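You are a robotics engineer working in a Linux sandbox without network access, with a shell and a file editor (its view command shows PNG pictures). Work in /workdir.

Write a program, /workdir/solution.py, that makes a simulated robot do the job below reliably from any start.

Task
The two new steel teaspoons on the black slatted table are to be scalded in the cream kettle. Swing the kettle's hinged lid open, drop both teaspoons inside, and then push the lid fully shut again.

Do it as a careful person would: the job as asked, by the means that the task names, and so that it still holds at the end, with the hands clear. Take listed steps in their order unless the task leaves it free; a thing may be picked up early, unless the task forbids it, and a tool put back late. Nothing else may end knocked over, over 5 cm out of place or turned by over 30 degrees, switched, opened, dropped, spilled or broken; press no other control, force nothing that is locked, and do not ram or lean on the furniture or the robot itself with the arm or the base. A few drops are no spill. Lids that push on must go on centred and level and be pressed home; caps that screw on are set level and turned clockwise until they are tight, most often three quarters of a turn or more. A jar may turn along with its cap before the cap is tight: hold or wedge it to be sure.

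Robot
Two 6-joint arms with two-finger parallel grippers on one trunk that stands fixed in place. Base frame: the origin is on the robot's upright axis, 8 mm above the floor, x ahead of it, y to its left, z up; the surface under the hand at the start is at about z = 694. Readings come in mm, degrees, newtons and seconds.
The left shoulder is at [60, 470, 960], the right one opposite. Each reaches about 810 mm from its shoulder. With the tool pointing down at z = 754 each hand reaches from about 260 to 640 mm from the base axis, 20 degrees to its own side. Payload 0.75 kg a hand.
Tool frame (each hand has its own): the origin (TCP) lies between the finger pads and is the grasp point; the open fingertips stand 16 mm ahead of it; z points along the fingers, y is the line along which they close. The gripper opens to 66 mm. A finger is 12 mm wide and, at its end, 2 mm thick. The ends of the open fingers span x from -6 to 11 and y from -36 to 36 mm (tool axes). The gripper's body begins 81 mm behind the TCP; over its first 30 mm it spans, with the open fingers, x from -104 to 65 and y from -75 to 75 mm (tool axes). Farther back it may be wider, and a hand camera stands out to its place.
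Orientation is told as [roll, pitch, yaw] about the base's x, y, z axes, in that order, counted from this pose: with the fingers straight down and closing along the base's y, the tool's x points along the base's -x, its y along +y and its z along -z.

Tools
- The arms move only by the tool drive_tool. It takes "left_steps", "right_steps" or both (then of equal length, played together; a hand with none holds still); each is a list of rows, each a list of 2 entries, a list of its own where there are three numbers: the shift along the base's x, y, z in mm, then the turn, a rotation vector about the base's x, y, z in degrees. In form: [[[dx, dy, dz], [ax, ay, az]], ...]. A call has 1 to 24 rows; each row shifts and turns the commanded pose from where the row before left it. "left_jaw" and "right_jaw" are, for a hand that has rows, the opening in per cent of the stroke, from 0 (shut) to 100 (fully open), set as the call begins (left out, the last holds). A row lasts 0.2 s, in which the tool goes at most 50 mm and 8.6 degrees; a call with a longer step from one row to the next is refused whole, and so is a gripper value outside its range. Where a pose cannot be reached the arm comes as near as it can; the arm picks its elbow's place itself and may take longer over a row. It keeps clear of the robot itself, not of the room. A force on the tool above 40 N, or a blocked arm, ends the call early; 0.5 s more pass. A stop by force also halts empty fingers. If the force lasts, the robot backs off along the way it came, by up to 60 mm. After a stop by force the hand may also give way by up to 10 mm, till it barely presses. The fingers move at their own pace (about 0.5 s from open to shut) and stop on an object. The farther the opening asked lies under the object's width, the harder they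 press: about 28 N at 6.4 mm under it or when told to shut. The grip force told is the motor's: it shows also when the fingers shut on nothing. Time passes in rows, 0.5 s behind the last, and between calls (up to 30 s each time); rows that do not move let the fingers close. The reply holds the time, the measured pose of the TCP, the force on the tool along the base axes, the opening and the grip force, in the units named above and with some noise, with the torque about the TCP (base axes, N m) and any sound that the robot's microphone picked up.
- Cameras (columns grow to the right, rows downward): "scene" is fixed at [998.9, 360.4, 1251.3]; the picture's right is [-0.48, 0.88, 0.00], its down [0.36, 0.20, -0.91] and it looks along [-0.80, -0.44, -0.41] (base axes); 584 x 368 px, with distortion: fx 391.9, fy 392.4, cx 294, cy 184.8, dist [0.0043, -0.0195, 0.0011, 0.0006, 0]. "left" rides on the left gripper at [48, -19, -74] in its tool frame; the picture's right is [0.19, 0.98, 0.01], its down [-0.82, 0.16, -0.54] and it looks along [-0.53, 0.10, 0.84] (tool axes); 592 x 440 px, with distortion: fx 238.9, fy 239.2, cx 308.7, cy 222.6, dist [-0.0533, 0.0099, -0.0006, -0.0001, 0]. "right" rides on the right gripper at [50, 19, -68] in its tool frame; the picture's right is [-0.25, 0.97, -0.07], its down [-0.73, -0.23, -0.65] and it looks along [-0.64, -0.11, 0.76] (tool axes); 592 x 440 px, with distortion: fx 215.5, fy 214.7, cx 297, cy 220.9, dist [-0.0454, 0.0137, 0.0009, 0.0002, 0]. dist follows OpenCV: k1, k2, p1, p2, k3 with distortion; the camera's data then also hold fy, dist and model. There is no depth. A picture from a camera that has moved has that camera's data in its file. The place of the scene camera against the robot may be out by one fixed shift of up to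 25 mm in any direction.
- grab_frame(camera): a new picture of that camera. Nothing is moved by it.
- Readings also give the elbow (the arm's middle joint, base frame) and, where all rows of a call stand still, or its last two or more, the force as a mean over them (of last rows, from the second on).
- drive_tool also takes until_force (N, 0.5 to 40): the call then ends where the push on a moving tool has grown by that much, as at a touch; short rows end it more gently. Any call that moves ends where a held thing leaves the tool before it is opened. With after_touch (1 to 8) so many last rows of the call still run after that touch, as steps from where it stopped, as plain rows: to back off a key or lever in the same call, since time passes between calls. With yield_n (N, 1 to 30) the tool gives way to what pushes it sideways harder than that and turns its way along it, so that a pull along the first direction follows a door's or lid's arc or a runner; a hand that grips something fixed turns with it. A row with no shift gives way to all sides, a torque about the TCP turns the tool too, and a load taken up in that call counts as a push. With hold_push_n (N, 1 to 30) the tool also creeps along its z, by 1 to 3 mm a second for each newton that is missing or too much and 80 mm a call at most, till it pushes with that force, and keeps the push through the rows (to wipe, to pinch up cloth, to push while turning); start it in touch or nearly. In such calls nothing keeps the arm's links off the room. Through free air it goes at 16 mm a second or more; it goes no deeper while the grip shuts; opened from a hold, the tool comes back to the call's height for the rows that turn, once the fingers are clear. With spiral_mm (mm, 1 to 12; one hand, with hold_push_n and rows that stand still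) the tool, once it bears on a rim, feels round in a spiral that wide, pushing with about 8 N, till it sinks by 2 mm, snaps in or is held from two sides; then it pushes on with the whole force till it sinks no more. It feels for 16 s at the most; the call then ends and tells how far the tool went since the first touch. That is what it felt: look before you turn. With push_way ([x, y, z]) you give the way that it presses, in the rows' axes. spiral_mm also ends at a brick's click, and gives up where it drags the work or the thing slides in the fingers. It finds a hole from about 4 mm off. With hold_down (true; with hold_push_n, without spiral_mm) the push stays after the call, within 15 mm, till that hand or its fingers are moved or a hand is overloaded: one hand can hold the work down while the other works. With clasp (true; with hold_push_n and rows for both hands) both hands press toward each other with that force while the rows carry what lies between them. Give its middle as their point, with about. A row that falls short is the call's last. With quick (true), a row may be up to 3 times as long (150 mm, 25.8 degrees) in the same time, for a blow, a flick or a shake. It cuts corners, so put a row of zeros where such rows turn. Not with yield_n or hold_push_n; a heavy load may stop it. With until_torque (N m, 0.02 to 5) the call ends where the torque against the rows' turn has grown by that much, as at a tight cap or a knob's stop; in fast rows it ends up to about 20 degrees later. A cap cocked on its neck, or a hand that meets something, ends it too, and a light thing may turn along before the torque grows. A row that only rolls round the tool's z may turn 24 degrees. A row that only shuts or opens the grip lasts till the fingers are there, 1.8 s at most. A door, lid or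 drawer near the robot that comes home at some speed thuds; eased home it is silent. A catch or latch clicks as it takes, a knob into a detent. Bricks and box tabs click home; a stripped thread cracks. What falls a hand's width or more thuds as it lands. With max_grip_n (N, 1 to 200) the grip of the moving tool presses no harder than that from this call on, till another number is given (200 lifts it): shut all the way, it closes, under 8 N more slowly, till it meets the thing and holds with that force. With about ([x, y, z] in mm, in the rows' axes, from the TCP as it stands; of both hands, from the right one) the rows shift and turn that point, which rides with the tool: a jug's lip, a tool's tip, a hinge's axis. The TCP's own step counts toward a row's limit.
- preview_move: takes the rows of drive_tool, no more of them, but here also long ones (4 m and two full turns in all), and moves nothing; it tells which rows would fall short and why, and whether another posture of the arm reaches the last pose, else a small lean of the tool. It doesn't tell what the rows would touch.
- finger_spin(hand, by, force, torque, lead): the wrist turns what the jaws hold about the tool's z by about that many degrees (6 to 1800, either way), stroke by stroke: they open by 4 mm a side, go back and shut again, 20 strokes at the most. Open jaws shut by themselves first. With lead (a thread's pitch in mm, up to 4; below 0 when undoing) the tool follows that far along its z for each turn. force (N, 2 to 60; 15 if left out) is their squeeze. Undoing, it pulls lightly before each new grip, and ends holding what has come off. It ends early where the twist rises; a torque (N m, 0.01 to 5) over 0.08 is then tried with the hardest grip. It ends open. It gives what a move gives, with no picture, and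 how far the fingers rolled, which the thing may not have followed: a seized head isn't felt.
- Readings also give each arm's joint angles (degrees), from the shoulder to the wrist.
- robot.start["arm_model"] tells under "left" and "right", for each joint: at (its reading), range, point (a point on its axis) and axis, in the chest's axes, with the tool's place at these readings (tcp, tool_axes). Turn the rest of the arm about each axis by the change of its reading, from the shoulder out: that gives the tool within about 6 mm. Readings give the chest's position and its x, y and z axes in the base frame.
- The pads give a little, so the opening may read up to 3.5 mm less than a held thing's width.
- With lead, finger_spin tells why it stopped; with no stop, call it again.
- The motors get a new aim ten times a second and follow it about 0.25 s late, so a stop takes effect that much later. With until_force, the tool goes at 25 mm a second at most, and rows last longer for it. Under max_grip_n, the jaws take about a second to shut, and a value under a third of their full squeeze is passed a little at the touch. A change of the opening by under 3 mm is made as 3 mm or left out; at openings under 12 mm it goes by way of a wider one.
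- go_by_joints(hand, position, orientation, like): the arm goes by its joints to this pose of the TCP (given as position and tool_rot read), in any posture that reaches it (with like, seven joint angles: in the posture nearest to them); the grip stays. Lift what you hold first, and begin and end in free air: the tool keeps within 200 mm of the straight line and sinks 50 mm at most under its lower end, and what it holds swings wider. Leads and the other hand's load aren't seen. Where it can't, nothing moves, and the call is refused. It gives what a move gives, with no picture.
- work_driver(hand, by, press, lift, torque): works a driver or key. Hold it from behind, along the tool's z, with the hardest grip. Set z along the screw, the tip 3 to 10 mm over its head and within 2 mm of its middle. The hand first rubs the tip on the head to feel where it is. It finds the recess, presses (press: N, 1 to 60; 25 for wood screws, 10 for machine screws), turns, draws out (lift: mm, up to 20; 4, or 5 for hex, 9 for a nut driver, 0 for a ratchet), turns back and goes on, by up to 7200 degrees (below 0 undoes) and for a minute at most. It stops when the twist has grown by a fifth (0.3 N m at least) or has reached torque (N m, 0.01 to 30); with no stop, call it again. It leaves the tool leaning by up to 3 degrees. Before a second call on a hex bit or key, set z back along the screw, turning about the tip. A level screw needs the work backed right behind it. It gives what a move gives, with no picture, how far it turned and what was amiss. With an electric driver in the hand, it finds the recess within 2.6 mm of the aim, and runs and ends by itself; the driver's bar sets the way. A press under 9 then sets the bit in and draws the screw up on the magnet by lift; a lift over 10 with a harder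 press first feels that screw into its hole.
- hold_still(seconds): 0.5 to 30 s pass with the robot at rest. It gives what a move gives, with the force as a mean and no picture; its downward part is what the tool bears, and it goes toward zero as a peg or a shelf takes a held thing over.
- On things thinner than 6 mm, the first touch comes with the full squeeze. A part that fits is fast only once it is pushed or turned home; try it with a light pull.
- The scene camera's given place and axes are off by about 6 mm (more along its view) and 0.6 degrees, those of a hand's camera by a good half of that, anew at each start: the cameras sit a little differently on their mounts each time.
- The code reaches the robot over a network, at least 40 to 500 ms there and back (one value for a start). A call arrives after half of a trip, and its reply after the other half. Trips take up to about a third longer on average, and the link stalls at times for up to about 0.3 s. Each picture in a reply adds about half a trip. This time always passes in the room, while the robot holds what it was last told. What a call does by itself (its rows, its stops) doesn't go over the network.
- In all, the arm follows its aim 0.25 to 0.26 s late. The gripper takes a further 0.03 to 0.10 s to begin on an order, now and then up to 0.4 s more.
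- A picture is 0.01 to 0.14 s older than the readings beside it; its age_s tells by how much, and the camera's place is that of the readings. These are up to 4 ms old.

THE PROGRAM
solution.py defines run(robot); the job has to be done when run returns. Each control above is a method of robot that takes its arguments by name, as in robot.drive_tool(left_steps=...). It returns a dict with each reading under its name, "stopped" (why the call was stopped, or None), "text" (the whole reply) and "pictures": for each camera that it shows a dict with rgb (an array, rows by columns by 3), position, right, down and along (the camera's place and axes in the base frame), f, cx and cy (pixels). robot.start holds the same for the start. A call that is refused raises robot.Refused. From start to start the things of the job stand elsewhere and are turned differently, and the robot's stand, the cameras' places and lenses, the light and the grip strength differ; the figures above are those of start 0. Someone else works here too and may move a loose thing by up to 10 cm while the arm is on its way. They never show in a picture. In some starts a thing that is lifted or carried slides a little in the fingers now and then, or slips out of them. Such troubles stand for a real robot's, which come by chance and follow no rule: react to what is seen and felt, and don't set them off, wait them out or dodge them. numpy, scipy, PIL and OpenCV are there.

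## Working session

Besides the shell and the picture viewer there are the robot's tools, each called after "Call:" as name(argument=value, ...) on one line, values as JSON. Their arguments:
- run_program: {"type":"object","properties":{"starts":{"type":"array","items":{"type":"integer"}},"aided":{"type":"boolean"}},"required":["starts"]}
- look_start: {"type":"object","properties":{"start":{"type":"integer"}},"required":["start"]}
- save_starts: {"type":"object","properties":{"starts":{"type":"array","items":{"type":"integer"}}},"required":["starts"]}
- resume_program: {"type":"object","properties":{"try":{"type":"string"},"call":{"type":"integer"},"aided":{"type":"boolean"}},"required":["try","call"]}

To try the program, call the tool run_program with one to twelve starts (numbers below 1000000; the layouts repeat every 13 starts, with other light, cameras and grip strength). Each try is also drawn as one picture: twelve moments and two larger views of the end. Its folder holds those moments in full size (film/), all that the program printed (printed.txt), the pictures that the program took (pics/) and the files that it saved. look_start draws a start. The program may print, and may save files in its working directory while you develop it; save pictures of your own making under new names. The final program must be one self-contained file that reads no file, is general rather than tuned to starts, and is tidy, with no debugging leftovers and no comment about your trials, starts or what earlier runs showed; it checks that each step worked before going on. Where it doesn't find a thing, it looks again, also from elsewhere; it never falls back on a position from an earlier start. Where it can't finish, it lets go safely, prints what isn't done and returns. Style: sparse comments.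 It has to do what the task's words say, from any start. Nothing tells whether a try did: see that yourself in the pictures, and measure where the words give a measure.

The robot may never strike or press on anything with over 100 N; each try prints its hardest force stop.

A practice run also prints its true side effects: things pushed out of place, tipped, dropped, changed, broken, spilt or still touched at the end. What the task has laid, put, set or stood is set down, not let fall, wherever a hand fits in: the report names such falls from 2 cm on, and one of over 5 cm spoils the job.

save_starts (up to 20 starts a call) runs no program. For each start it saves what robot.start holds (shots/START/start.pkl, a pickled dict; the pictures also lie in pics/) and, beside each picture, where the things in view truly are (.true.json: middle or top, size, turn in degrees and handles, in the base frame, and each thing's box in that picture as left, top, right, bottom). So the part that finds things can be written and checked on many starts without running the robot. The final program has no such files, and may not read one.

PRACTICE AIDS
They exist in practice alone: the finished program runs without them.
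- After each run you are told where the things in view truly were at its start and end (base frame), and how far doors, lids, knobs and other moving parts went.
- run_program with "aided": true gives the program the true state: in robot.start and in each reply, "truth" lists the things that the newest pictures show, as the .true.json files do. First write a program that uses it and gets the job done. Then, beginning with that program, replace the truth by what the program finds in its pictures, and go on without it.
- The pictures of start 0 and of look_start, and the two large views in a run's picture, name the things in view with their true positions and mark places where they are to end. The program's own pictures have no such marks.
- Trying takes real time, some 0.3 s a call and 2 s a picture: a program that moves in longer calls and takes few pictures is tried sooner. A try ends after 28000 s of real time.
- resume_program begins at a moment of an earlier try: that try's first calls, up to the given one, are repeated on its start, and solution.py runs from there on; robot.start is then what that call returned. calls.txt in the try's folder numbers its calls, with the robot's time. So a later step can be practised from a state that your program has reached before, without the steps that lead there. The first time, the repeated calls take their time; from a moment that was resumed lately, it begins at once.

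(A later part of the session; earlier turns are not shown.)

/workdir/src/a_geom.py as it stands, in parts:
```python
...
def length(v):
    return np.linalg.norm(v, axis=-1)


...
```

```bash
cd /workdir && cat > dev/tr.sh <<'E'
#!/bin/bash
# tr.sh run from to
awk -v a=${2:-0} -v b=${3:-9999} '{n=substr($1,2,length($1)-2)+0; k=$1 $2; if(n>=a&&n<=b&&!($2=="kettle"&&k==last))print; last=k}' /workdir/runs/$1/trace.txt | tr -s ' ' | cut -c1-${4:-130}
E
chmod +x dev/tr.sh; dev/tr.sh 014_start11 0 110 | grep -v spoons; echo; dev/tr.sh 014_start2 20 180 | grep -v "kettle scene"
```

```text
[6] kettle scene (0.19 [ 415.8 -241. -177.2 -2.8] 0.00) err [-4.5 4.4] -0.7 true lid -0.0
[8] kettle right (0.26 [ 418.8 -246. -176.2 0.2] 0.00) err [-1.5 -0.6] 0.3 true lid -0.0
[9] kettle scene (0.18 [ 415.8 -241. -176.8 -2.5] 0.00) err [-4.5 4.4] -0.2 true lid -0.0
[13] survey ([509.1 26. -95.2] [391.6 6.8 158.2])
[13] > open_lid 
[15] kettle scene (0.20 [ 418.2 -247.8 -177. -1. ] 0.00) err [-2. -2.4] -0.4 true lid -0.0
[15] > slide_kettle K[ 400.4 -212. -177. 0. ]
[15] > reach_for right 52.00 55.00
[19] kettle scene (0.19 [ 418.2 -247.8 -176.8 -0.5] 0.00) err [-2. -2.4] -0.2 true lid -0.0
[20] kettle right (0.08 [ 420.8 -244. -174. -0.5] 0.00) err [0.5 1.4] 2.6 true lid -0.0
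[23] settle right off [ 0.4 -0.7 -1.6] F [ 2.4 0.8 -8.3] w 51.9
[24] kettle scene (0.18 [ 418.5 -245.8 -177. 0. ] 0.00) err [-1.8 -0.4] -0.4 true lid -0.0
[25] kettle right (0.07 [ 422.2 -245.2 -175.5 -1.5] 0.00) err [2. 0.1] 1.1 true lid -0.0
[27] settle right off [-0.6 -0.7 -1. ] F [1.7 1.9 5. ] w 51.9
[28] pinch 21.0
[32] kettle scene (0.19 [ 399.4 -216. -179.2 2.2] 0.00) err [0. 1.2] -1.0 true lid -0.0
[33] kettle right (0.08 [ 402.1 -220.2 -182.5 -3.5] 0.00) err [ 2.8 -3. ] -4.2 true lid -0.0
[35] > reach_for left 52.00 55.00
[39] kettle scene (0.19 [ 398.9 -218. -179.5 1.5] 0.00) err [-0.5 -0.8] -1.2 true lid -0.0
[40] kettle left (0.11 [ 411.6 -211.7 -179. -0.8] 0.00) err [12.3 5.5] -0.7 true lid -0.0
[41] settle left off [ 0.8 1.2 -1.1] F [-4. 19.7 4.6] w 51.9
[42] kettle scene (0.18 [ 399.4 -216. -179.2 2. ] 0.00) err [0. 1.2] -1.0 true lid -0.0
[43] kettle left (0.09 [ 414.4 -229.5 -193.8 -2.8] 0.00) err [ 15. -12.3] -15.5 true lid -0.0
[43] > stand_back 
[46] > open_lid 
[47] kettle scene (0.19 [ 398.9 -218. -179.5 1.5] 0.00) err [-0.5 -0.8] -1.2 true lid -0.0
[47] > reach_for left 52.00 55.00
[50] kettle scene (0.19 [ 398.9 -218. -179.5 1.5] 0.00) err [-0.5 -0.8] -1.2 true lid -0.0
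[51] kettle left (0.09 [ 407.4 -214.7 -180. -4. ] 0.00) err [8. 2.5] -1.7 true lid -0.0
[56] settle left off [-0. -0. -1.] F [ 6.6 -20.5 -8.4] w 51.9
[57] kettle scene (0.19 [ 399.4 -216. -179.2 2.2] 0.00) err [0. 1.2] -1.0 true lid -0.0
[58] kettle left (0.07 [ 413.6 -227. -194.8 0.8] 0.00) err [14.3 -9.8] -16.5 true lid -0.0
[58] > stand_back 
[61] > open_lid 
[62] kettle scene (-0.04 [ 502.1 -423.5 -232.2 -3.2] 0.00) err [ 102.8 -206.3] -54.0 true lid -0.0
[66] kettle right (-0.02 [ 528.6 -416.5 -227.2 -3.2] 0.00) err [ 129.3 -199.3] -49.0 true lid -0.0
[68] kettle right (-0.02 [ 517.6 -404.7 -198. 0. ] 0.00) err [ 118.3 -187.5] -19.7 true lid -0.0
[68] > slide_kettle K[ 446.2 -270.8 -240. 0. ]
[68] > reach_for right 52.00 55.00
[71] kettle scene (-0.04 [ 515.6 -422. -221.5 -2.5] 0.00) err [ 116.3 -204.8] -43.2 true lid -0.0
[72] kettle right (0.01 [ 510.6 -406.7 -217.5 2. ] 0.00) err [ 111.3 -189.5] -39.2 true lid -0.0
[75] settle right off [-0.6 0. -2.4] F [17.4 4.7 -1.7] w 51.9
[76] kettle scene (-0.02 [ 501.6 -421.7 -232.5 -2.5] 0.00) err [ 102.3 -204.5] -54.2 true lid -0.0
[77] kettle right (0.02 [ 486.1 -429.7 -211.2 -0.8] 0.00) err [ 86.8 -212.5] -33.0 true lid -0.0
[79] settle right off [ 0. -0.6 -0.1] F [-15.4 -5.1 -1.1] w 51.9
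[80] > stand_back 
[84] > open_lid 
[85] kettle scene (-0.04 [ 502.6 -421.7 -231.5 -2.5] 0.00) err [ 103.3 -204.5] -53.2 true lid -0.0
[89] kettle right (-0.02 [ 527.1 -417.2 -231. -4.5] 0.00) err [ 127.8 -200. ] -52.7 true lid -0.0
[91] kettle right (-0.02 [ 526.1 -377.7 -227.8 -1. ] 0.00) err [ 126.8 -160.5] -49.5 true lid -0.0
[91] > slide_kettle K[ 446.2 -270.8 -240. 0. ]
[91] > reach_for right 52.00 55.00
[94] kettle scene (-0.04 [ 502.1 -426. -231.2 -3.2] 0.00) err [ 102.8 -208.8] -53.0 true lid -0.0
[95] kettle right (0.01 [ 513.6 -403.7 -203.2 -1. ] 0.00) err [ 114.3 -186.5] -25.0 true lid -0.0
[96] settle right off [ 0.8 -0.4 -1.8] F [9.2 2.6 4.5] w 51.6
[97] kettle scene (-0.02 [ 502.1 -424. -232.8 -2.2] 0.00) err [ 102.8 -206.8] -54.5 true lid -0.0
[98] kettle right (0.01 [ 510.1 -412. -219.2 -1.8] 0.00) err [ 110.8 -194.8] -41.0 true lid -0.0
[102] settle right off [-0.3 -0.1 -0.8] F [ -0.9 0.1 -10.6] w 51.6
[103] > stand_back 
[107] > open_lid 
[108] kettle scene (-0.05 [ 515.9 -420.2 -220.2 -2.2] 0.00) err [ 116.5 -203. ] -42.0 true lid -0.0

[20] > slide_kettle K[ 471.8 -236.4 100. 0. ]
[20] > reach_for right 52.00 55.00
[24] kettle right (0.06 [ 500. -291.8 75.5 2.8] 0.00) err [-1.2 -4.5] 0.7 true lid -0.0
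[25] settle right off [-0.5 0.7 -1.2] F [4.6 3.7 7.4] w 51.8
[27] kettle right (0.04 [ 503.5 -291.5 77. -0.2] 0.00) err [ 2.3 -4.2] 2.2 true lid -0.0
[30] settle right off [ 0.2 -0.4 0. ] F [-12.7 -8.5 -4.7] w 51.8
[31] pinch 22.0
[37] kettle right (0.08 [ 474.3 -240.2 102. 0.2] 0.00) err [-0.2 -4.9] 1.0 true lid -0.0
[39] > reach_for left 52.00 55.00
[44] kettle left (0.17 [ 463.3 -250.4 109.5 -2. ] 0.00) err [-11.2 -15.1] 8.5 true lid -0.0
[45] settle left off [ 0.3 -0.1 -1.6] F [-7.2 20.2 5.2] w 51.8
[47] kettle left (0.12 [ 466. -261.2 97.8 5.8] 0.00) err [ -8.5 -25.9] -3.2 true lid -0.0
[52] settle left off [-0.1 0.1 -4.6] F [ 9.6 -14.1 -12. ] w 51.8
[53] pinch 23.8
[59] press left True F [ 0.4 1.7 18.5] strained -21 tip [ 462.8 -184.2 165.1]
[59] > reach_for right 45.00 45
[63] kettle right (0.15 [ 476. -239.4 99.5 2.2] 0.00) err [-2.2 -2.9] -0.2 true lid -0.0
[63] > stand_back 
[71] > open_lid 
[72] > reach_for left 52.00 55.00
[77] kettle left (0.11 [ 467.5 -247.4 96.2 -0.2] 0.00) err [-10.4 -12. ] -4.2 true lid -0.0
[82] settle left off [ 0.1 -1.2 0.8] F [ 0.1 -1. -8.1] w 51.5
[84] kettle left (0.12 [ 467.3 -246.9 95.8 0. ] 0.00) err [-10.6 -11.5] -4.7 true lid -0.0
[88] settle left off [ 0.3 -0.1 0.9] F [-6.7 15.8 4.9] w 51.5
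[89] pinch 23.8
[93] press left True F [ 2.7 -4. 18. ] strained -14 tip [ 468. -171.7 175.7]
[93] > reach_for right 45.00 45
[96] kettle right (0.14 [ 484. -236.4 99. 1.5] 0.00) err [-2. -1.7] 0.4 true lid -0.0
[100] settle right off [-0.9 -0.3 -1.1] F [-4. -0.8 -9.4] w 44.6
[102] kettle right (0.14 [ 484.3 -236.7 99.8 1.8] 0.00) err [-1.8 -1.9] 1.1 true lid -0.0
[107] settle right off [ 0.1 0.1 -3.7] F [14.1 7. -2.2] w 44.6
[108] pinch 22.7
[118] unlatch F [ 2.7 2.8 -22.7]
[118] > swing right [-30. 0. 50.] 4 18
[119] > stand_back 
[130] > open_lid 
[131] > reach_for left 52.00 55.00
[136] kettle left (0.11 [ 481.8 -245.2 95.2 -1. ] 0.00) err [-10.1 -11.8] -5.2 true lid -0.0
[138] settle left off [ 1.8 0.7 -2. ] F [-4.6 7.1 2. ] w 51.8
[140] kettle left (0.11 [ 482. -245.2 96.2 -0.5] 0.00) err [ -9.9 -11.8] -4.2 true lid -0.0
[145] settle left off [ 0.6 -0.4 0.5] F [ 5.1 -8.5 -0.1] w 51.8
[146] pinch 23.8
[150] press left True F [ 5. -9.8 16.1] strained -14 tip [ 481. -168.8 172.8]
[150] > reach_for right 45.00 45
[153] kettle right (0.12 [ 491. -230.7 93. -0.5] 0.00) err [ 0.8 -0.7] -3.9 true lid -0.0 TILT 1
[154] settle right off [-0.9 1.3 -1.5] F [-13.6 -6.5 -1.6] w 44.6
[156] kettle right (0.12 [ 490.8 -231.4 96.2 1. ] 0.00) err [ 0.5 -1.5] -0.7 true lid -0.0 TILT 1
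[159] settle right off [0.5 0.8 1. ] F [-10.2 -4.2 -7. ] w 44.6
[160] pinch 22.7
[166] unlatch F [ -4. 0.2 -16.5]
[166] > swing right [150. -10. -50.] 4 18
[174] > swing right [150. -10. -50.] 18 85.00
[175] > stand_back 
[178] > open_lid 
[179] > reach_for left 52.00 55.00
```

```bash
cd /workdir && ls && wc -l src/*.py && cat src/a_geom.py src/b_view.py
```

```text
__pycache__
dev
pics
runs
shots
solution.py
src
start0
   99 src/a_geom.py
  206 src/b_view.py
  123 src/c_kettle.py
  111 src/d_spoon.py
  185 src/e_arm.py
  209 src/f_plan.py
  193 src/g_rig.py
  261 src/h_job.py
 1387 total
"""Open the kettle's lid, drop both teaspoons inside and push the lid shut.

Lengths are mm, angles degrees. Things are placed by x and y of the base frame
and by their height above the table top.
"""
from copy import copy

import cv2
import numpy as np
from scipy.optimize import least_squares
from scipy.spatial import cKDTree
from scipy.spatial.transform import Rotation

UP = np.array([0.0, 0.0, 1.0])
STILL = [[0.0, 0.0, 0.0], [0.0, 0.0, 0.0]]


class Trouble(Exception):
    pass


# Geometry

def unit(v):
    v = np.asarray(v, float)
    return v / np.linalg.norm(v, axis=-1, keepdims=True)


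def length(v):
    return np.linalg.norm(v, axis=-1)


def turn(vector):
    return Rotation.from_rotvec(vector, degrees=True).as_matrix()


def about(axis, angle):
    """Turns about x, y or z by any array of angles."""
    cross = np.cross(np.eye(3), np.eye(3)["xyz".index(axis)])
    a = np.radians(angle)[..., None, None]
    return np.eye(3) + np.sin(a) * cross + (1 - np.cos(a)) * (cross @ cross)


def inverse(R):
    return np.swapaxes(R, -1, -2)


def turn_of(matrix):
    return Rotation.from_matrix(matrix).as_rotvec(degrees=True)


def heading(angle):
    a = np.radians(angle)
    return np.stack([np.cos(a), np.sin(a), 0 * a], -1)


def bearing(v):
    return np.degrees(np.arctan2(v[..., 1], v[..., 0]))


def wrap(angle):
    return (angle + 180) % 360 - 180


def pointing(yaw, lean=0.0, side=0.0):
    """Tool axes with the camera facing yaw and the fingers leaning that way from straight down."""
    return about("z", yaw) @ about("x", side) @ about("y", 180 - lean)


def from_segment(points, a, b):
    along = np.subtract(b, a)
    share = np.clip((points - a) @ along / (along @ along), 0, 1)
    return length(points - a - share[..., None] * along)


def grid(*axes):
    return np.stack(np.meshgrid(*axes, indexing="ij"), -1).reshape(-1, len(axes)).astype(float)


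def span(half, step):
    n = int(round(half / step))
    return np.arange(-n, n + 1) * float(step)


def segments(lines):
    return np.vstack([line[:-1] for line in lines]), np.vstack([line[1:] for line in lines])


def placed(points, places):
    """A thing's points for each row of x, y, yaw and, optionally, height."""
    places = np.atleast_2d(places)
    origins = np.column_stack([places[:, :2], places[:, 3:4].sum(1)])
    return origins[:, None] + np.atleast_2d(points) @ about("z", -places[:, 2])


def best_first(scored):
    return sorted(scored, key=lambda item: -item[0])


def climb(score, x, step, halvings=4):
    """Maximise a score that takes a batch of parameter rows."""
    moves = grid(*[[0, -1, 1]] * len(x)) * step
    for _ in range(40):
        scores = score(x + moves)
        best = scores.argmax()
        x = x + moves[best]
        if best == 0:
            moves, halvings = moves / 2, halvings - 1
            if not halvings:
                break
    return x, float(scores[best])


def in_batches(score, rows):
    return np.concatenate([score(rows[i:i + 2000]) for i in range(0, len(rows), 2000)])


# Cameras

SLAT_PITCH, SLAT_GAP = 57.0, 7.0
# Outline of a finger as its hand's camera sees it: tool axes, y from the inner face.
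FINGER = np.array([[13.3, 12.9, -9.6], [8.4, 1.2, 15.9], [8.4, 0.2, 15.9], [-1.4, 0.0, 15.3], [-19.9, 5.2, -34.6]])


def sample(image, uv):
    return cv2.remap(image, uv.astype(np.float32), None, cv2.INTER_LINEAR)


def blurred(image, sigma):
    return cv2.GaussianBlur(image, (0, 0), sigma)


def edge_field(image, clear):
    """Edge directions as doubled angles, with faint and strong edges weighted alike."""
    smooth = blurred(image, 0.8)
    gx, gy = cv2.Scharr(smooth, -1, 1, 0) / 32, cv2.Scharr(smooth, -1, 0, 1) / 32
    energy = gx * gx + gy * gy
    peak = cv2.dilate(energy, cv2.getStructuringElement(cv2.MORPH_ELLIPSE, (5, 5)))
    weight = clear / (peak + 4 * np.median(energy[clear > 0]) + 2e-5)
    return np.dstack([gx * gx - gy * gy, 2 * gx * gy]) * weight[..., None]


class View:
    def __init__(self, picture):
        self.rgb = np.asarray(picture["rgb"], np.float32)
        self.log = np.log(self.rgb.mean(2) + 15)
        self.p = np.array(picture["position"], float)
        axes = np.column_stack([picture["right"], picture["down"], picture["along"]])
        self.R = Rotation.from_matrix(axes).as_matrix()
        self.K = np.array([[picture["f"], 0, picture["cx"]],
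                           [0, picture.get("fy", picture["f"]), picture["cy"]], [0, 0, 1.0]])
        self.dist = np.array(picture.get("dist", np.zeros(5)), float)
        self.clear = np.zeros(self.log.shape, np.float32)
        self.clear[2:-2, 2:-2] = 1
        self.fields = {}
        rows, cols = self.log.shape
        corners = self.rays([[0, 0], [cols, 0], [0, rows], [cols, rows]]) @ self.R
        self.widest = np.max(1 / corners[:, 2] ** 2 - 1)

    def project(self, points):
        q = (points - self.p) @ self.R
        depth = np.maximum(q[..., 2], 1.0)
        x, y = q[..., 0] / depth, q[..., 1] / depth
        k1, k2, p1, p2, k3 = self.dist
        r2 = x * x + y * y
        inside = np.minimum(r2, min(self.widest, 4.5))
        gain = 1 + inside * (k1 + inside * (k2 + inside * k3))
        fade = inside / (r2 + 1e-12)
        u = x * gain + fade * (2 * p1 * x * y + p2 * (r2 + 2 * x * x))
        v = y * gain + fade * (2 * p2 * x * y + p1 * (r2 + 2 * y * y))
        return np.stack([self.K[0, 0] * u + self.K[0, 2], self.K[1, 1] * v + self.K[1, 2]], -1)

    def rays(self, uv):
        uv = np.asarray(uv, float).reshape(-1, 1, 2)
        flat = cv2.undistortPointsIter(uv, self.K, self.dist, None, None, (3, 30, 1e-6)).reshape(-1, 2)
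        return unit(np.column_stack([flat, np.ones(len(flat))]) @ self.R.T)

    def edges(self, blur):
        if blur not in self.fields:
            self.fields[blur] = blurred(np.dstack([edge_field(self.log, self.clear), self.clear]), blur)
        return self.fields[blur]

    def blur_for(self, size, point):
        """The blur in pixels that spans size mm at that point."""
        return float(np.clip(np.round(2 * size * self.K[0, 0] / max((point - self.p) @ self.R[:, 2], 50)) / 2, 1, 6))

    def support(self, starts, ends, blur, chance=0.0):
        """How much better than chance each short line in space lies along an edge of the picture; 0 where it is hidden."""
        a, b = self.project(starts), self.project(ends)
        du, dv = np.moveaxis(b - a, -1, 0)
        field = sample(self.edges(blur), (a + b) / 2)
        along = (field[..., 0] * (dv * dv - du * du) - 2 * field[..., 1] * du * dv) / (du * du + dv * dv + 1e-9)
        return along - chance * field[..., 2]

    def in_tool(self, p, R):
        """This camera in tool axes, with a margin round what it cannot see."""
        eye = copy(self)
        eye.p, eye.R, eye.clear = (self.p - p) @ R, R.T @ self.R, cv2.erode(self.clear, np.ones((31, 31)))
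        return eye

    def finger_shift(self, p, R, opening):
        """How far the fingers appear from where they are, in tool axes: the camera mount's error."""
        lines = [np.linspace(FINGER[i], FINGER[i + 1], n)[1:-1] + [0, opening / 2, 0]
                 for i, n in ((0, 23), (2, 13), (3, 33))]
        lines += [line * [1, -1, 1] for line in lines]
        starts, ends = segments(lines)

        def score(shifts, blur=0.6):
            return self.support(p + (starts + shifts[:, None]) @ R.T, p + (ends + shifts[:, None]) @ R.T, blur).mean(1)

        shifts = grid(span(12, 1.5), span(12, 1.5), span(17.5, 2.5)) @ self.R.T @ R
        rough = in_batches(lambda rows: score(rows, 2.5), shifts)
        return max((climb(score, shifts[i], 0.5) for i in np.argsort(-rough)[:8]), key=lambda fit: fit[1])

    def hide_fingers(self, p, R, opening):
        rows, cols = self.log.shape
        outline = np.vstack([[24, 45, -34], FINGER + [1, -1, 1], [-28, 6, -58]]) + [0, opening / 2, 0]
        for side in (1, -1):
            uv = self.project(p + outline * [1, side, 1] @ R.T)
            far = cols / 2 + side * cols
            uv = np.vstack([uv, [uv[-1, 0], 2 * rows], [far, 2 * rows], [far, uv[0, 1]]])
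            cv2.fillPoly(self.clear, [np.round(uv).astype(np.int32)], 0)
        self.fields.clear()

    def hide_balls(self, middles, radii, nearer_than):
        depths = (middles - self.p) @ self.R[:, 2]
        for uv, radius, depth in zip(self.project(middles), radii, depths):
            if radius < depth < (nearer_than - self.p) @ self.R[:, 2]:
                cv2.circle(self.clear, (int(uv[0]), int(uv[1])), int(self.K[0, 0] * radius / depth) + 2, 0, -1)
        self.fields.clear()

    def sees(self, points):
        """Whether points are in the picture and not behind the fingers."""
        return sample(self.clear, self.project(points)) > 0.99

    def slat_edges(self):
        """End rays and pixel lengths of the straight edges along the slats, and their common direction."""
        image = np.clip((self.log - np.log(15)) * 105, 0, 255).astype(np.uint8)
        found = cv2.createLineSegmentDetector(cv2.LSD_REFINE_STD, 0.8, 0.6, 1.5).detect(image)[0]
        if found is None:
            return None
        found = found.reshape(-1, 2, 2)
        a, b = self.rays(found[:, 0]), self.rays(found[:, 1])
        size = length(found[:, 0] - found[:, 1])
        keep = (size > 9) & (np.maximum(a[:, 2], b[:, 2]) < -0.12) & (sample(self.clear, found.mean(1)[None])[0] > 0.5)
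        a, b, size = a[keep], b[keep], size[keep]

        def misfit(directions):
            normals = unit(np.cross(a + b, directions[:, None]))
            return (normals * a).sum(2) / length(a - b) * size

        def votes(angles):
            off = misfit(heading(angles[:, 0]) + np.radians(angles[:, 1:]) * UP) / (0.3 + 0.006 * size)
            return (np.minimum(size, 80) * np.exp(-off ** 2)).sum(1)

        angles = grid(span(25, 0.5), span(10, 0.5))
        (yaw, rise), _ = climb(votes, angles[in_batches(votes, angles).argmax()], 0.25, 3)
        along = unit(heading(yaw) + np.radians(rise) * UP)
        keep = np.abs(misfit(along[None])[0]) < 0.6 + 0.004 * size
        return (a[keep], b[keep], size[keep], along) if keep.sum() >= 12 else None

    def fit_slats(self, height, doubt):
        """The table's axes and the camera's height, from the evenly spaced slats."""
        found = self.slat_edges()
        if found is None:
            return None
        a, b, size, along = found
        across = unit(np.cross(UP, along))
        axes = np.column_stack([along, across, np.cross(along, across)])
        fan = np.arctan2((a + b) @ axes[:, 1], -(a + b) @ axes[:, 2])
        weight = size * (np.abs(fan) < 1.2)
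        tries = grid(span(9, 0.25), height + span(doubt, 0.5))
        offsets = tries[:, 1:] * np.tan(fan - np.radians(tries[:, :1]))
        rhythm = (weight * np.exp(2j * np.pi * offsets / SLAT_PITCH)).sum(1) / (weight.sum() + 1e-9)
        best = (np.abs(rhythm) - 0.02 * ((tries[:, 1] - height) / doubt) ** 2 - 0.0003 * tries[:, 0] ** 2).argmax()
        if abs(rhythm[best]) < 0.5:
            return None
        axes = axes @ turn([tries[best, 0], 0, 0])
        rays, weight = np.vstack([a, b]) @ axes, np.sqrt(np.tile(np.minimum(weight, 80), 2) / 20)

        def residuals(v):
            r = rays @ turn(v[:3])
            off = (v[3] * r[:, 1] / -r[:, 2] - v[4] + SLAT_PITCH / 2) % SLAT_PITCH - SLAT_PITCH / 2
            pixel = v[3] * np.hypot(r[:, 1], r[:, 2]) / r[:, 2] ** 2 / self.K[0, 0]
            error = (np.abs(off) - np.hypot(SLAT_GAP / 2, v[5] * pixel)) / np.hypot(0.6 * pixel, 0.4)
            return np.r_[weight * np.sign(error) * np.sqrt(np.log1p(error ** 2)), 3 * (v[5] - 1)]

        phase = np.angle(rhythm[best]) / (2 * np.pi) * SLAT_PITCH
        v = least_squares(residuals, [0, 0, 0, tries[best, 1], phase, 1], x_scale=[0.2, 0.2, 0.2, 1, 1, 0.3], max_nfev=40).x
        return axes @ turn(v[:3]), v[3]

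    def level(self, pivot, table_z, doubt, slat_yaw=None):
        """Refer this camera to the table top, turning it about pivot. Returns whether the slats were seen."""
        fit = self.fit_slats(self.p[2] - table_z, doubt)
        if fit is None:
            return False
        axes, height = fit
        self.slat_yaw = bearing(axes[:, 0]) if slat_yaw is None else slat_yaw
        self.correct(pivot, turn(self.slat_yaw * UP) @ axes.T, 0.0)
        self.table_z, self.p[2] = self.p[2] - height, height
        return True

    def correct(self, pivot, skew, table_z):
        self.skew, self.table_z = skew, table_z
        self.p, self.R = pivot + skew @ (self.p - pivot) - table_z * UP, skew @ self.R
```

```bash
cd /workdir && cat src/c_kettle.py src/d_spoon.py
```

```text
# The kettle, in its own axes: x from its middle toward the handle

HINGE = np.array([60.4, 0.0, 199.0])
KNOB = np.array([-14.1, 0.0, 222.0])
RIM = 197.0
CHANCE = 0.12
LID_OPEN = 82.0
# The angles at which the lid can rest: latched or lying on its catch, and standing open.
LID_DOWN, LID_UP = (0.0, 3.0), (LID_OPEN, 79.0, 76.0)


class Kettle:
    def __init__(self, x, y, yaw, lid=0.0):
        self.p, self.yaw, self.lid = np.array([x, y, 0.0]), yaw, lid
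        self.R, self.open = about("z", yaw), lid > 60

    def apart(self, other):
        """How far it stands from another place, a turn counting as at its wall."""
        return max(length(self.p - other.p), 1.4 * abs(wrap(self.yaw - other.yaw)))

    def lid_axes(self, angle):
        return self.R @ about("y", angle)

    def on_lid(self, point, angle):
        return self.p + self.R @ HINGE + self.lid_axes(angle) @ (point - HINGE)

    def from_body(self, points):
        q = (points - self.p) @ self.R
        radius, z = length(q[..., :2]), q[..., 2]
        wall = from_segment(np.stack([radius, z], -1), [78, 0], [55, RIM - 3]) - 4
        switch = heading(-62.0)
        return np.minimum.reduce([
            np.where((radius < 70) & (z < 80), -1, wall),
            from_segment(q, [-60, 0, 180], [-70, 0, 184]) - 15,
            from_segment(q, [66, 0, 178], [112, 0, 174]) - 13,
            from_segment(q, [118, 0, 170], [125, 0, 45]) - 14,
            from_segment(q, 80 * switch + 22 * UP, 108 * switch + 22 * UP) - 18])

    def from_lid(self, points, angle):
        q = ((points - self.p) @ self.R - HINGE) @ about("y", angle) + HINGE
        beside = np.maximum(np.maximum(length(q[..., :2]) - 53, -40 - q[..., 0]), 0)
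        return np.minimum(np.hypot(beside, q[..., 2] - 203) - 7, length(q - KNOB) - 11)

    def distance(self, points):
        return np.minimum(self.from_body(points), self.from_lid(points, self.lid))

    def hide_in(self, view):
        circle = heading(np.arange(0, 360, 15))
        parts = [np.vstack([84 * circle, 64 * circle + 203 * UP, [-88, 0, RIM]]) @ self.R.T + self.p,
                 np.array([self.on_lid(point, self.lid) for point in [*(62 * circle + 200 * UP), KNOB]])]
        for part in parts:
            uv = view.project(part[(part - view.p) @ view.R[:, 2] > 20])
            if len(uv) > 2:
                cv2.fillConvexPoly(view.clear, cv2.convexHull(uv.astype(np.int32)), 0)
        view.fields.clear()


def top_outline(lid):
    """The spout, the hinge and the lid with its knob at that angle, and the mouth where the lid is off it."""
    def ring(radius, angles, middle):
        return heading(angles) * np.reshape(radius, (-1, 1)) + middle

    a = np.linspace(-38, 38, 25)
    outer, inner = np.exp(-(a / 14.6) ** 2), np.exp(-(a / 16.7) ** 2)
    fixed = [ring(57.3 + 26.4 * outer, 180 + a, np.outer(199 - 5.4 * outer, UP)), ring(56.9 + 19.7 * inner, 180 + a, RIM * UP),
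             np.linspace([58.1, -13, 198], [58.1, 13, 198], 6)]
    if lid > 20:
        fixed.append(ring(57.3, np.linspace(-138, 138, 50), RIM * UP))
    moving = [ring(58.4, np.linspace(-138, 138, 50), [-1.4, 0, 199.8]), ring(10.3, np.linspace(0, 360, 25), KNOB + 2 * UP),
              np.linspace([-44.3, -33, 200.4], [-44.3, 33, 200.4], 14)]
    return segments(fixed + [(line - HINGE) @ about("y", -lid) + HINGE for line in moving])


def body_support(view, places, blur):
    to_camera = view.p[:2] - places[:, :2]
    slope = (58.5 - 78.8) / 180
    half = np.degrees(np.arccos(np.clip((78.8 + slope * view.p[2]) / length(to_camera).mean(), -1, 0.99)))
    arc = heading(np.linspace(-half, half, 18))
    foot, top = 78.8 * arc + 17.3 * UP, 58.5 * arc + RIM * UP
    facing = np.column_stack([places[:, :2], bearing(to_camera), places[:, 3]])
    lines = segments([foot, top, np.linspace(foot[0], top[0], 15), np.linspace(foot[-1], top[-1], 15)])
    return view.support(*(placed(points, facing) for points in lines), blur, CHANCE) * min(1, half / 70) ** 2


def handle_support(view, places, blur):
    lines = segments([np.linspace([66, 0, 178.7], [102, 0, 178.7], 8), np.linspace([120.6, 0, 150], [124.5, 0, 75], 9)])
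    starts, ends = (placed(points, places) for points in lines)
    sight = view.p - starts
    beside = 9.6 * unit(np.cross(ends - starts, sight))
    to_axis = places[:, None, :2] - starts[..., :2]
    share = np.clip((to_axis * sight[..., :2]).sum(-1) / length(sight[..., :2]) ** 2, 0, 1)[..., None]
    hidden = (length(share * sight[..., :2] - to_axis) < 65) & ((starts + 0.5 * share * sight)[..., 2] < RIM)
    return np.hstack([~hidden * view.support(starts + side, ends + side, blur, CHANCE) for side in (beside, -beside)])


def kettle_score(view, places, lid, blur):
    top = view.support(*(placed(points, places) for points in top_outline(lid)), blur, CHANCE)
    return np.hstack([top, body_support(view, places, blur), handle_support(view, places, blur)]).sum(1) / 230


def find_kettle(view, middle, reach, yaws, lid_states):
    """The best fit of the kettle's outline: its score, its x, y, yaw and height, and the lid's angle."""
    def refined(place, lid, blur, step):
        place, score = climb(lambda rows: kettle_score(view, rows, lid, blur) - (rows[:, 3] / 70) ** 2, place, step, 3)
        return score, place, lid

    wide = view.blur_for(3.0, [*middle[:2], RIM])
    spots = grid(middle[0] + span(reach[0], 4), middle[1] + span(reach[1], 4), [0], [0])
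    rim = segments([57.5 * heading(np.linspace(0, 360, 61)) + 199 * UP])
    roundness = in_batches(lambda rows: body_support(view, rows, wide).sum(1)
                           + view.support(*(placed(points, rows) for points in rim), wide).sum(1), spots)
    tries = (spots[np.argsort(-roundness)[:80], None] + grid([0], [0], yaws, [0])).reshape(-1, 4)
    fits = []
    for lids in lid_states:
        places = tries[np.argsort(-in_batches(lambda rows: kettle_score(view, rows, lids[0], wide), tries))]
        for _ in range(5):
            fits += [refined(refined(places[0], lid, wide, 2.0)[1], lid, 0.6, 1.0) for lid in lids]
            places = places[np.maximum(length(places[:, :2] - places[0, :2]), np.abs(wrap(places[:, 2] - places[0, 2]))) > 12]
            if not len(places):
                break
    return best_first(fits)[0]


# A teaspoon, in its own axes: x from its middle toward the bowl. Its place is x, y and yaw.

BOWL = np.array([48.8, 0.0, 8.4])
# Half width and height above the table along the handle.
SPOON_HANDLE = np.array([[-68, -55, -35, -15, 5, 15, 25], [4.4, 4.4, 4, 3, 2.3, 2.3, 3.2], [2.6, 4.7, 8.2, 12, 13, 13.5, 10]])
SPOON_BALLS = np.array([[-63, 0, 3, 7], [-40, 0, 7, 6], [-15, 0, 11, 6], [10, 0, 12, 6], [38, 0, 6, 14], [58, 0, 6, 13]])


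def spoon_outline():
    """The bowl's rim and the handle's two edges, all anticlockwise."""
    oval = heading(np.linspace(-160, 160, 36))
    bowl = oval * [22.3, 14.6, 0] * (1 - oval[:, :1] * [0, 0.15, 0]) + BOWL
    x = np.linspace(24, -69, 22)
    edge = np.stack([x, *(np.interp(x, SPOON_HANDLE[0], row) for row in SPOON_HANDLE[1:])], 1)
    return bowl, edge, edge[::-1] * [1, -1, 1]


def spoon_score(view, places, blur):
    """Is there an edge with something bright inside it all round the outline? The weakest stretches count most."""
    starts, ends = segments(spoon_outline())
    outward = unit(np.cross(ends - starts, UP))
    inside = view.project(placed(starts - np.where(starts[:, :1] > 26, 5, 2) * outward, places))
    outside = view.project(placed(starts + 6 * outward, places))
    gleam = np.clip(sample(view.log, inside) - sample(view.log, outside), -0.15, 0.3) * sample(view.clear, outside)
    evidence = view.support(placed(starts, places), placed(ends, places), blur) + gleam
    return np.average(np.sort(evidence.reshape(-1, 11, 7).mean(2)), 1, 0.8 ** np.arange(11))


def steel_bonus(view, place):
    """Steel is brighter than the slats and glints in the bowl; a gap between slats runs on past the handle's end."""
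    def level(points, share):
        return np.percentile(sample(view.log, view.project(placed(np.vstack(points), place))), share)

    bowl, left, right = spoon_outline()
    inside, outside = ([BOWL + (bowl - BOWL) * scale for scale in scales] for scales in ((0.2, 0.45, 0.7, 0.9), (1.35, 1.6)))
    bright = [level(inside, 35) - level(outside, 65),
              level([left * [1, y, 1] for y in (-0.5, 0, 0.5)], 30) - level([left + [0, 7, 0], right - [0, 7, 0]], 65)]
    beyond = segments([np.linspace([-76, y, 2], [-130, y, 0], 12) for y in (-3.5, 3.5)])
    runs_on = view.support(*(placed(points, place + grid([0], [0], span(2, 0.5))) for points in beyond), 1.0).mean(1).max()
    return np.clip(bright, -0.2, 0.4) @ [0.3, 0.15] + 0.45 * min(level(inside, 95) - level(inside, 40), 0.6) - 0.35 * max(runs_on, 0)


def bright_ovals(view, middle, reach, count):
    """Spots on the table that could be a spoon's bowl."""
    cell = 2.0
    xs, ys = middle[0] + span(reach[0] + 32, cell), middle[1] + span(reach[1] + 32, cell)
    table = grid(xs, ys, BOWL[2:]).reshape(len(xs), len(ys), 3)
    clear = cv2.erode(view.sees(table).astype(np.float32), np.ones((5, 5)))
    if not clear.any():
        return []
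    flat = sample(view.log, view.project(table))
    ground = cv2.medianBlur((flat * 45).astype(np.uint8), 41) / np.float32(45)
    layers = blurred(np.dstack([edge_field(flat, clear), clear * np.clip(3 * (flat - ground), 0, 1)]), 0.8)
    best = 0
    for yaw in range(0, 360, 24):
        rim = ((spoon_outline()[0] - BOWL) @ about("z", yaw))[:, :2] / cell + 16
        shape = cv2.fillPoly(np.zeros((33, 33), np.uint8), [(16 * rim).astype(np.int32)], 255, cv2.LINE_AA, 4) / np.float32(255)
        pattern = np.dstack([edge_field(shape, np.ones_like(shape)), shape - blurred(shape, 3)])
        best = np.maximum(best, cv2.matchTemplate(layers, pattern, cv2.TM_CCORR))
    peaks = (best == cv2.dilate(best, np.ones((9, 9)))) & (best > 1)
    return table[16:-16, 16:-16][peaks][np.argsort(-best[peaks])[:count]]


def overlap(a, b):
    apart = length(placed(SPOON_BALLS[:, :3], a)[0, :, None] - placed(SPOON_BALLS[:, :3], b)[0])
    return apart[-2:, -2:].min() < 15 or (apart.min(1) < 15).sum() >= 4


def find_spoons(view, middle, reach):
    """Scores and places of what looks like a teaspoon, best first."""
    yaws, rough = np.arange(-180, 180, 2.0), []
    for spot in bright_ovals(view, middle, reach, 60):
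        places = np.column_stack([(spot - BOWL[0] * heading(yaws))[:, :2], yaws])
        scores = spoon_score(view, places, view.blur_for(2.0, spot))
        peaks = (scores > np.roll(scores, 1)) & (scores > np.roll(scores, -1))
        rough += best_first(zip(scores[peaks], places[peaks]))[:3]
    fits, found = [], []
    for _, place in best_first(rough)[:36]:
        blur = view.blur_for(2.0, [*place[:2], 0])
        place, _ = climb(lambda rows: spoon_score(view, rows, blur), place, 2.0, 2)
        place, score = climb(lambda rows: spoon_score(view, rows, 0.6) - (rows[:, 3] / 25) ** 2, np.r_[place, 0], 1.0, 3)
        fits.append((score + steel_bonus(view, place[:3]), place[:3]))
    for score, place in best_first(fits):
        if not any(overlap(place, other) for _, other in found):
            found.append((score, place))
    return found


def pale_things(view, middle, reach):
    """Points of the table that something broad and pale covers."""
    xs, ys = middle[0] + span(reach[0], 3), middle[1] + span(reach[1], 3)
    table = grid(xs, ys, [15]).reshape(len(xs), len(ys), 3)
    flat, seen = sample(view.log, view.project(table)), view.sees(table)
    pale = seen & (flat > np.median(flat[seen]) + 0.8)
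    return table[::3, ::3][cv2.morphologyEx(pale.astype(np.uint8), cv2.MORPH_OPEN, np.ones((5, 5)))[::3, ::3] > 0]


def same_spoon(a, b):
    return length(a[:2] - b[:2]) < 30 and abs(wrap(a[2] - b[2])) < 15


def agreed(sightings):
    """Places from several views, weighted by how clearly and how often they showed."""
    ranked = []
    for place in (place for found in sightings for _, place in found):
        if not any(same_spoon(place, other) for _, other in ranked):
            weight = sum(max([score - 0.5 for score, other in found if same_spoon(place, other)], default=0) for found in sightings)
            ranked.append((weight, place))
    return best_first(ranked)
```

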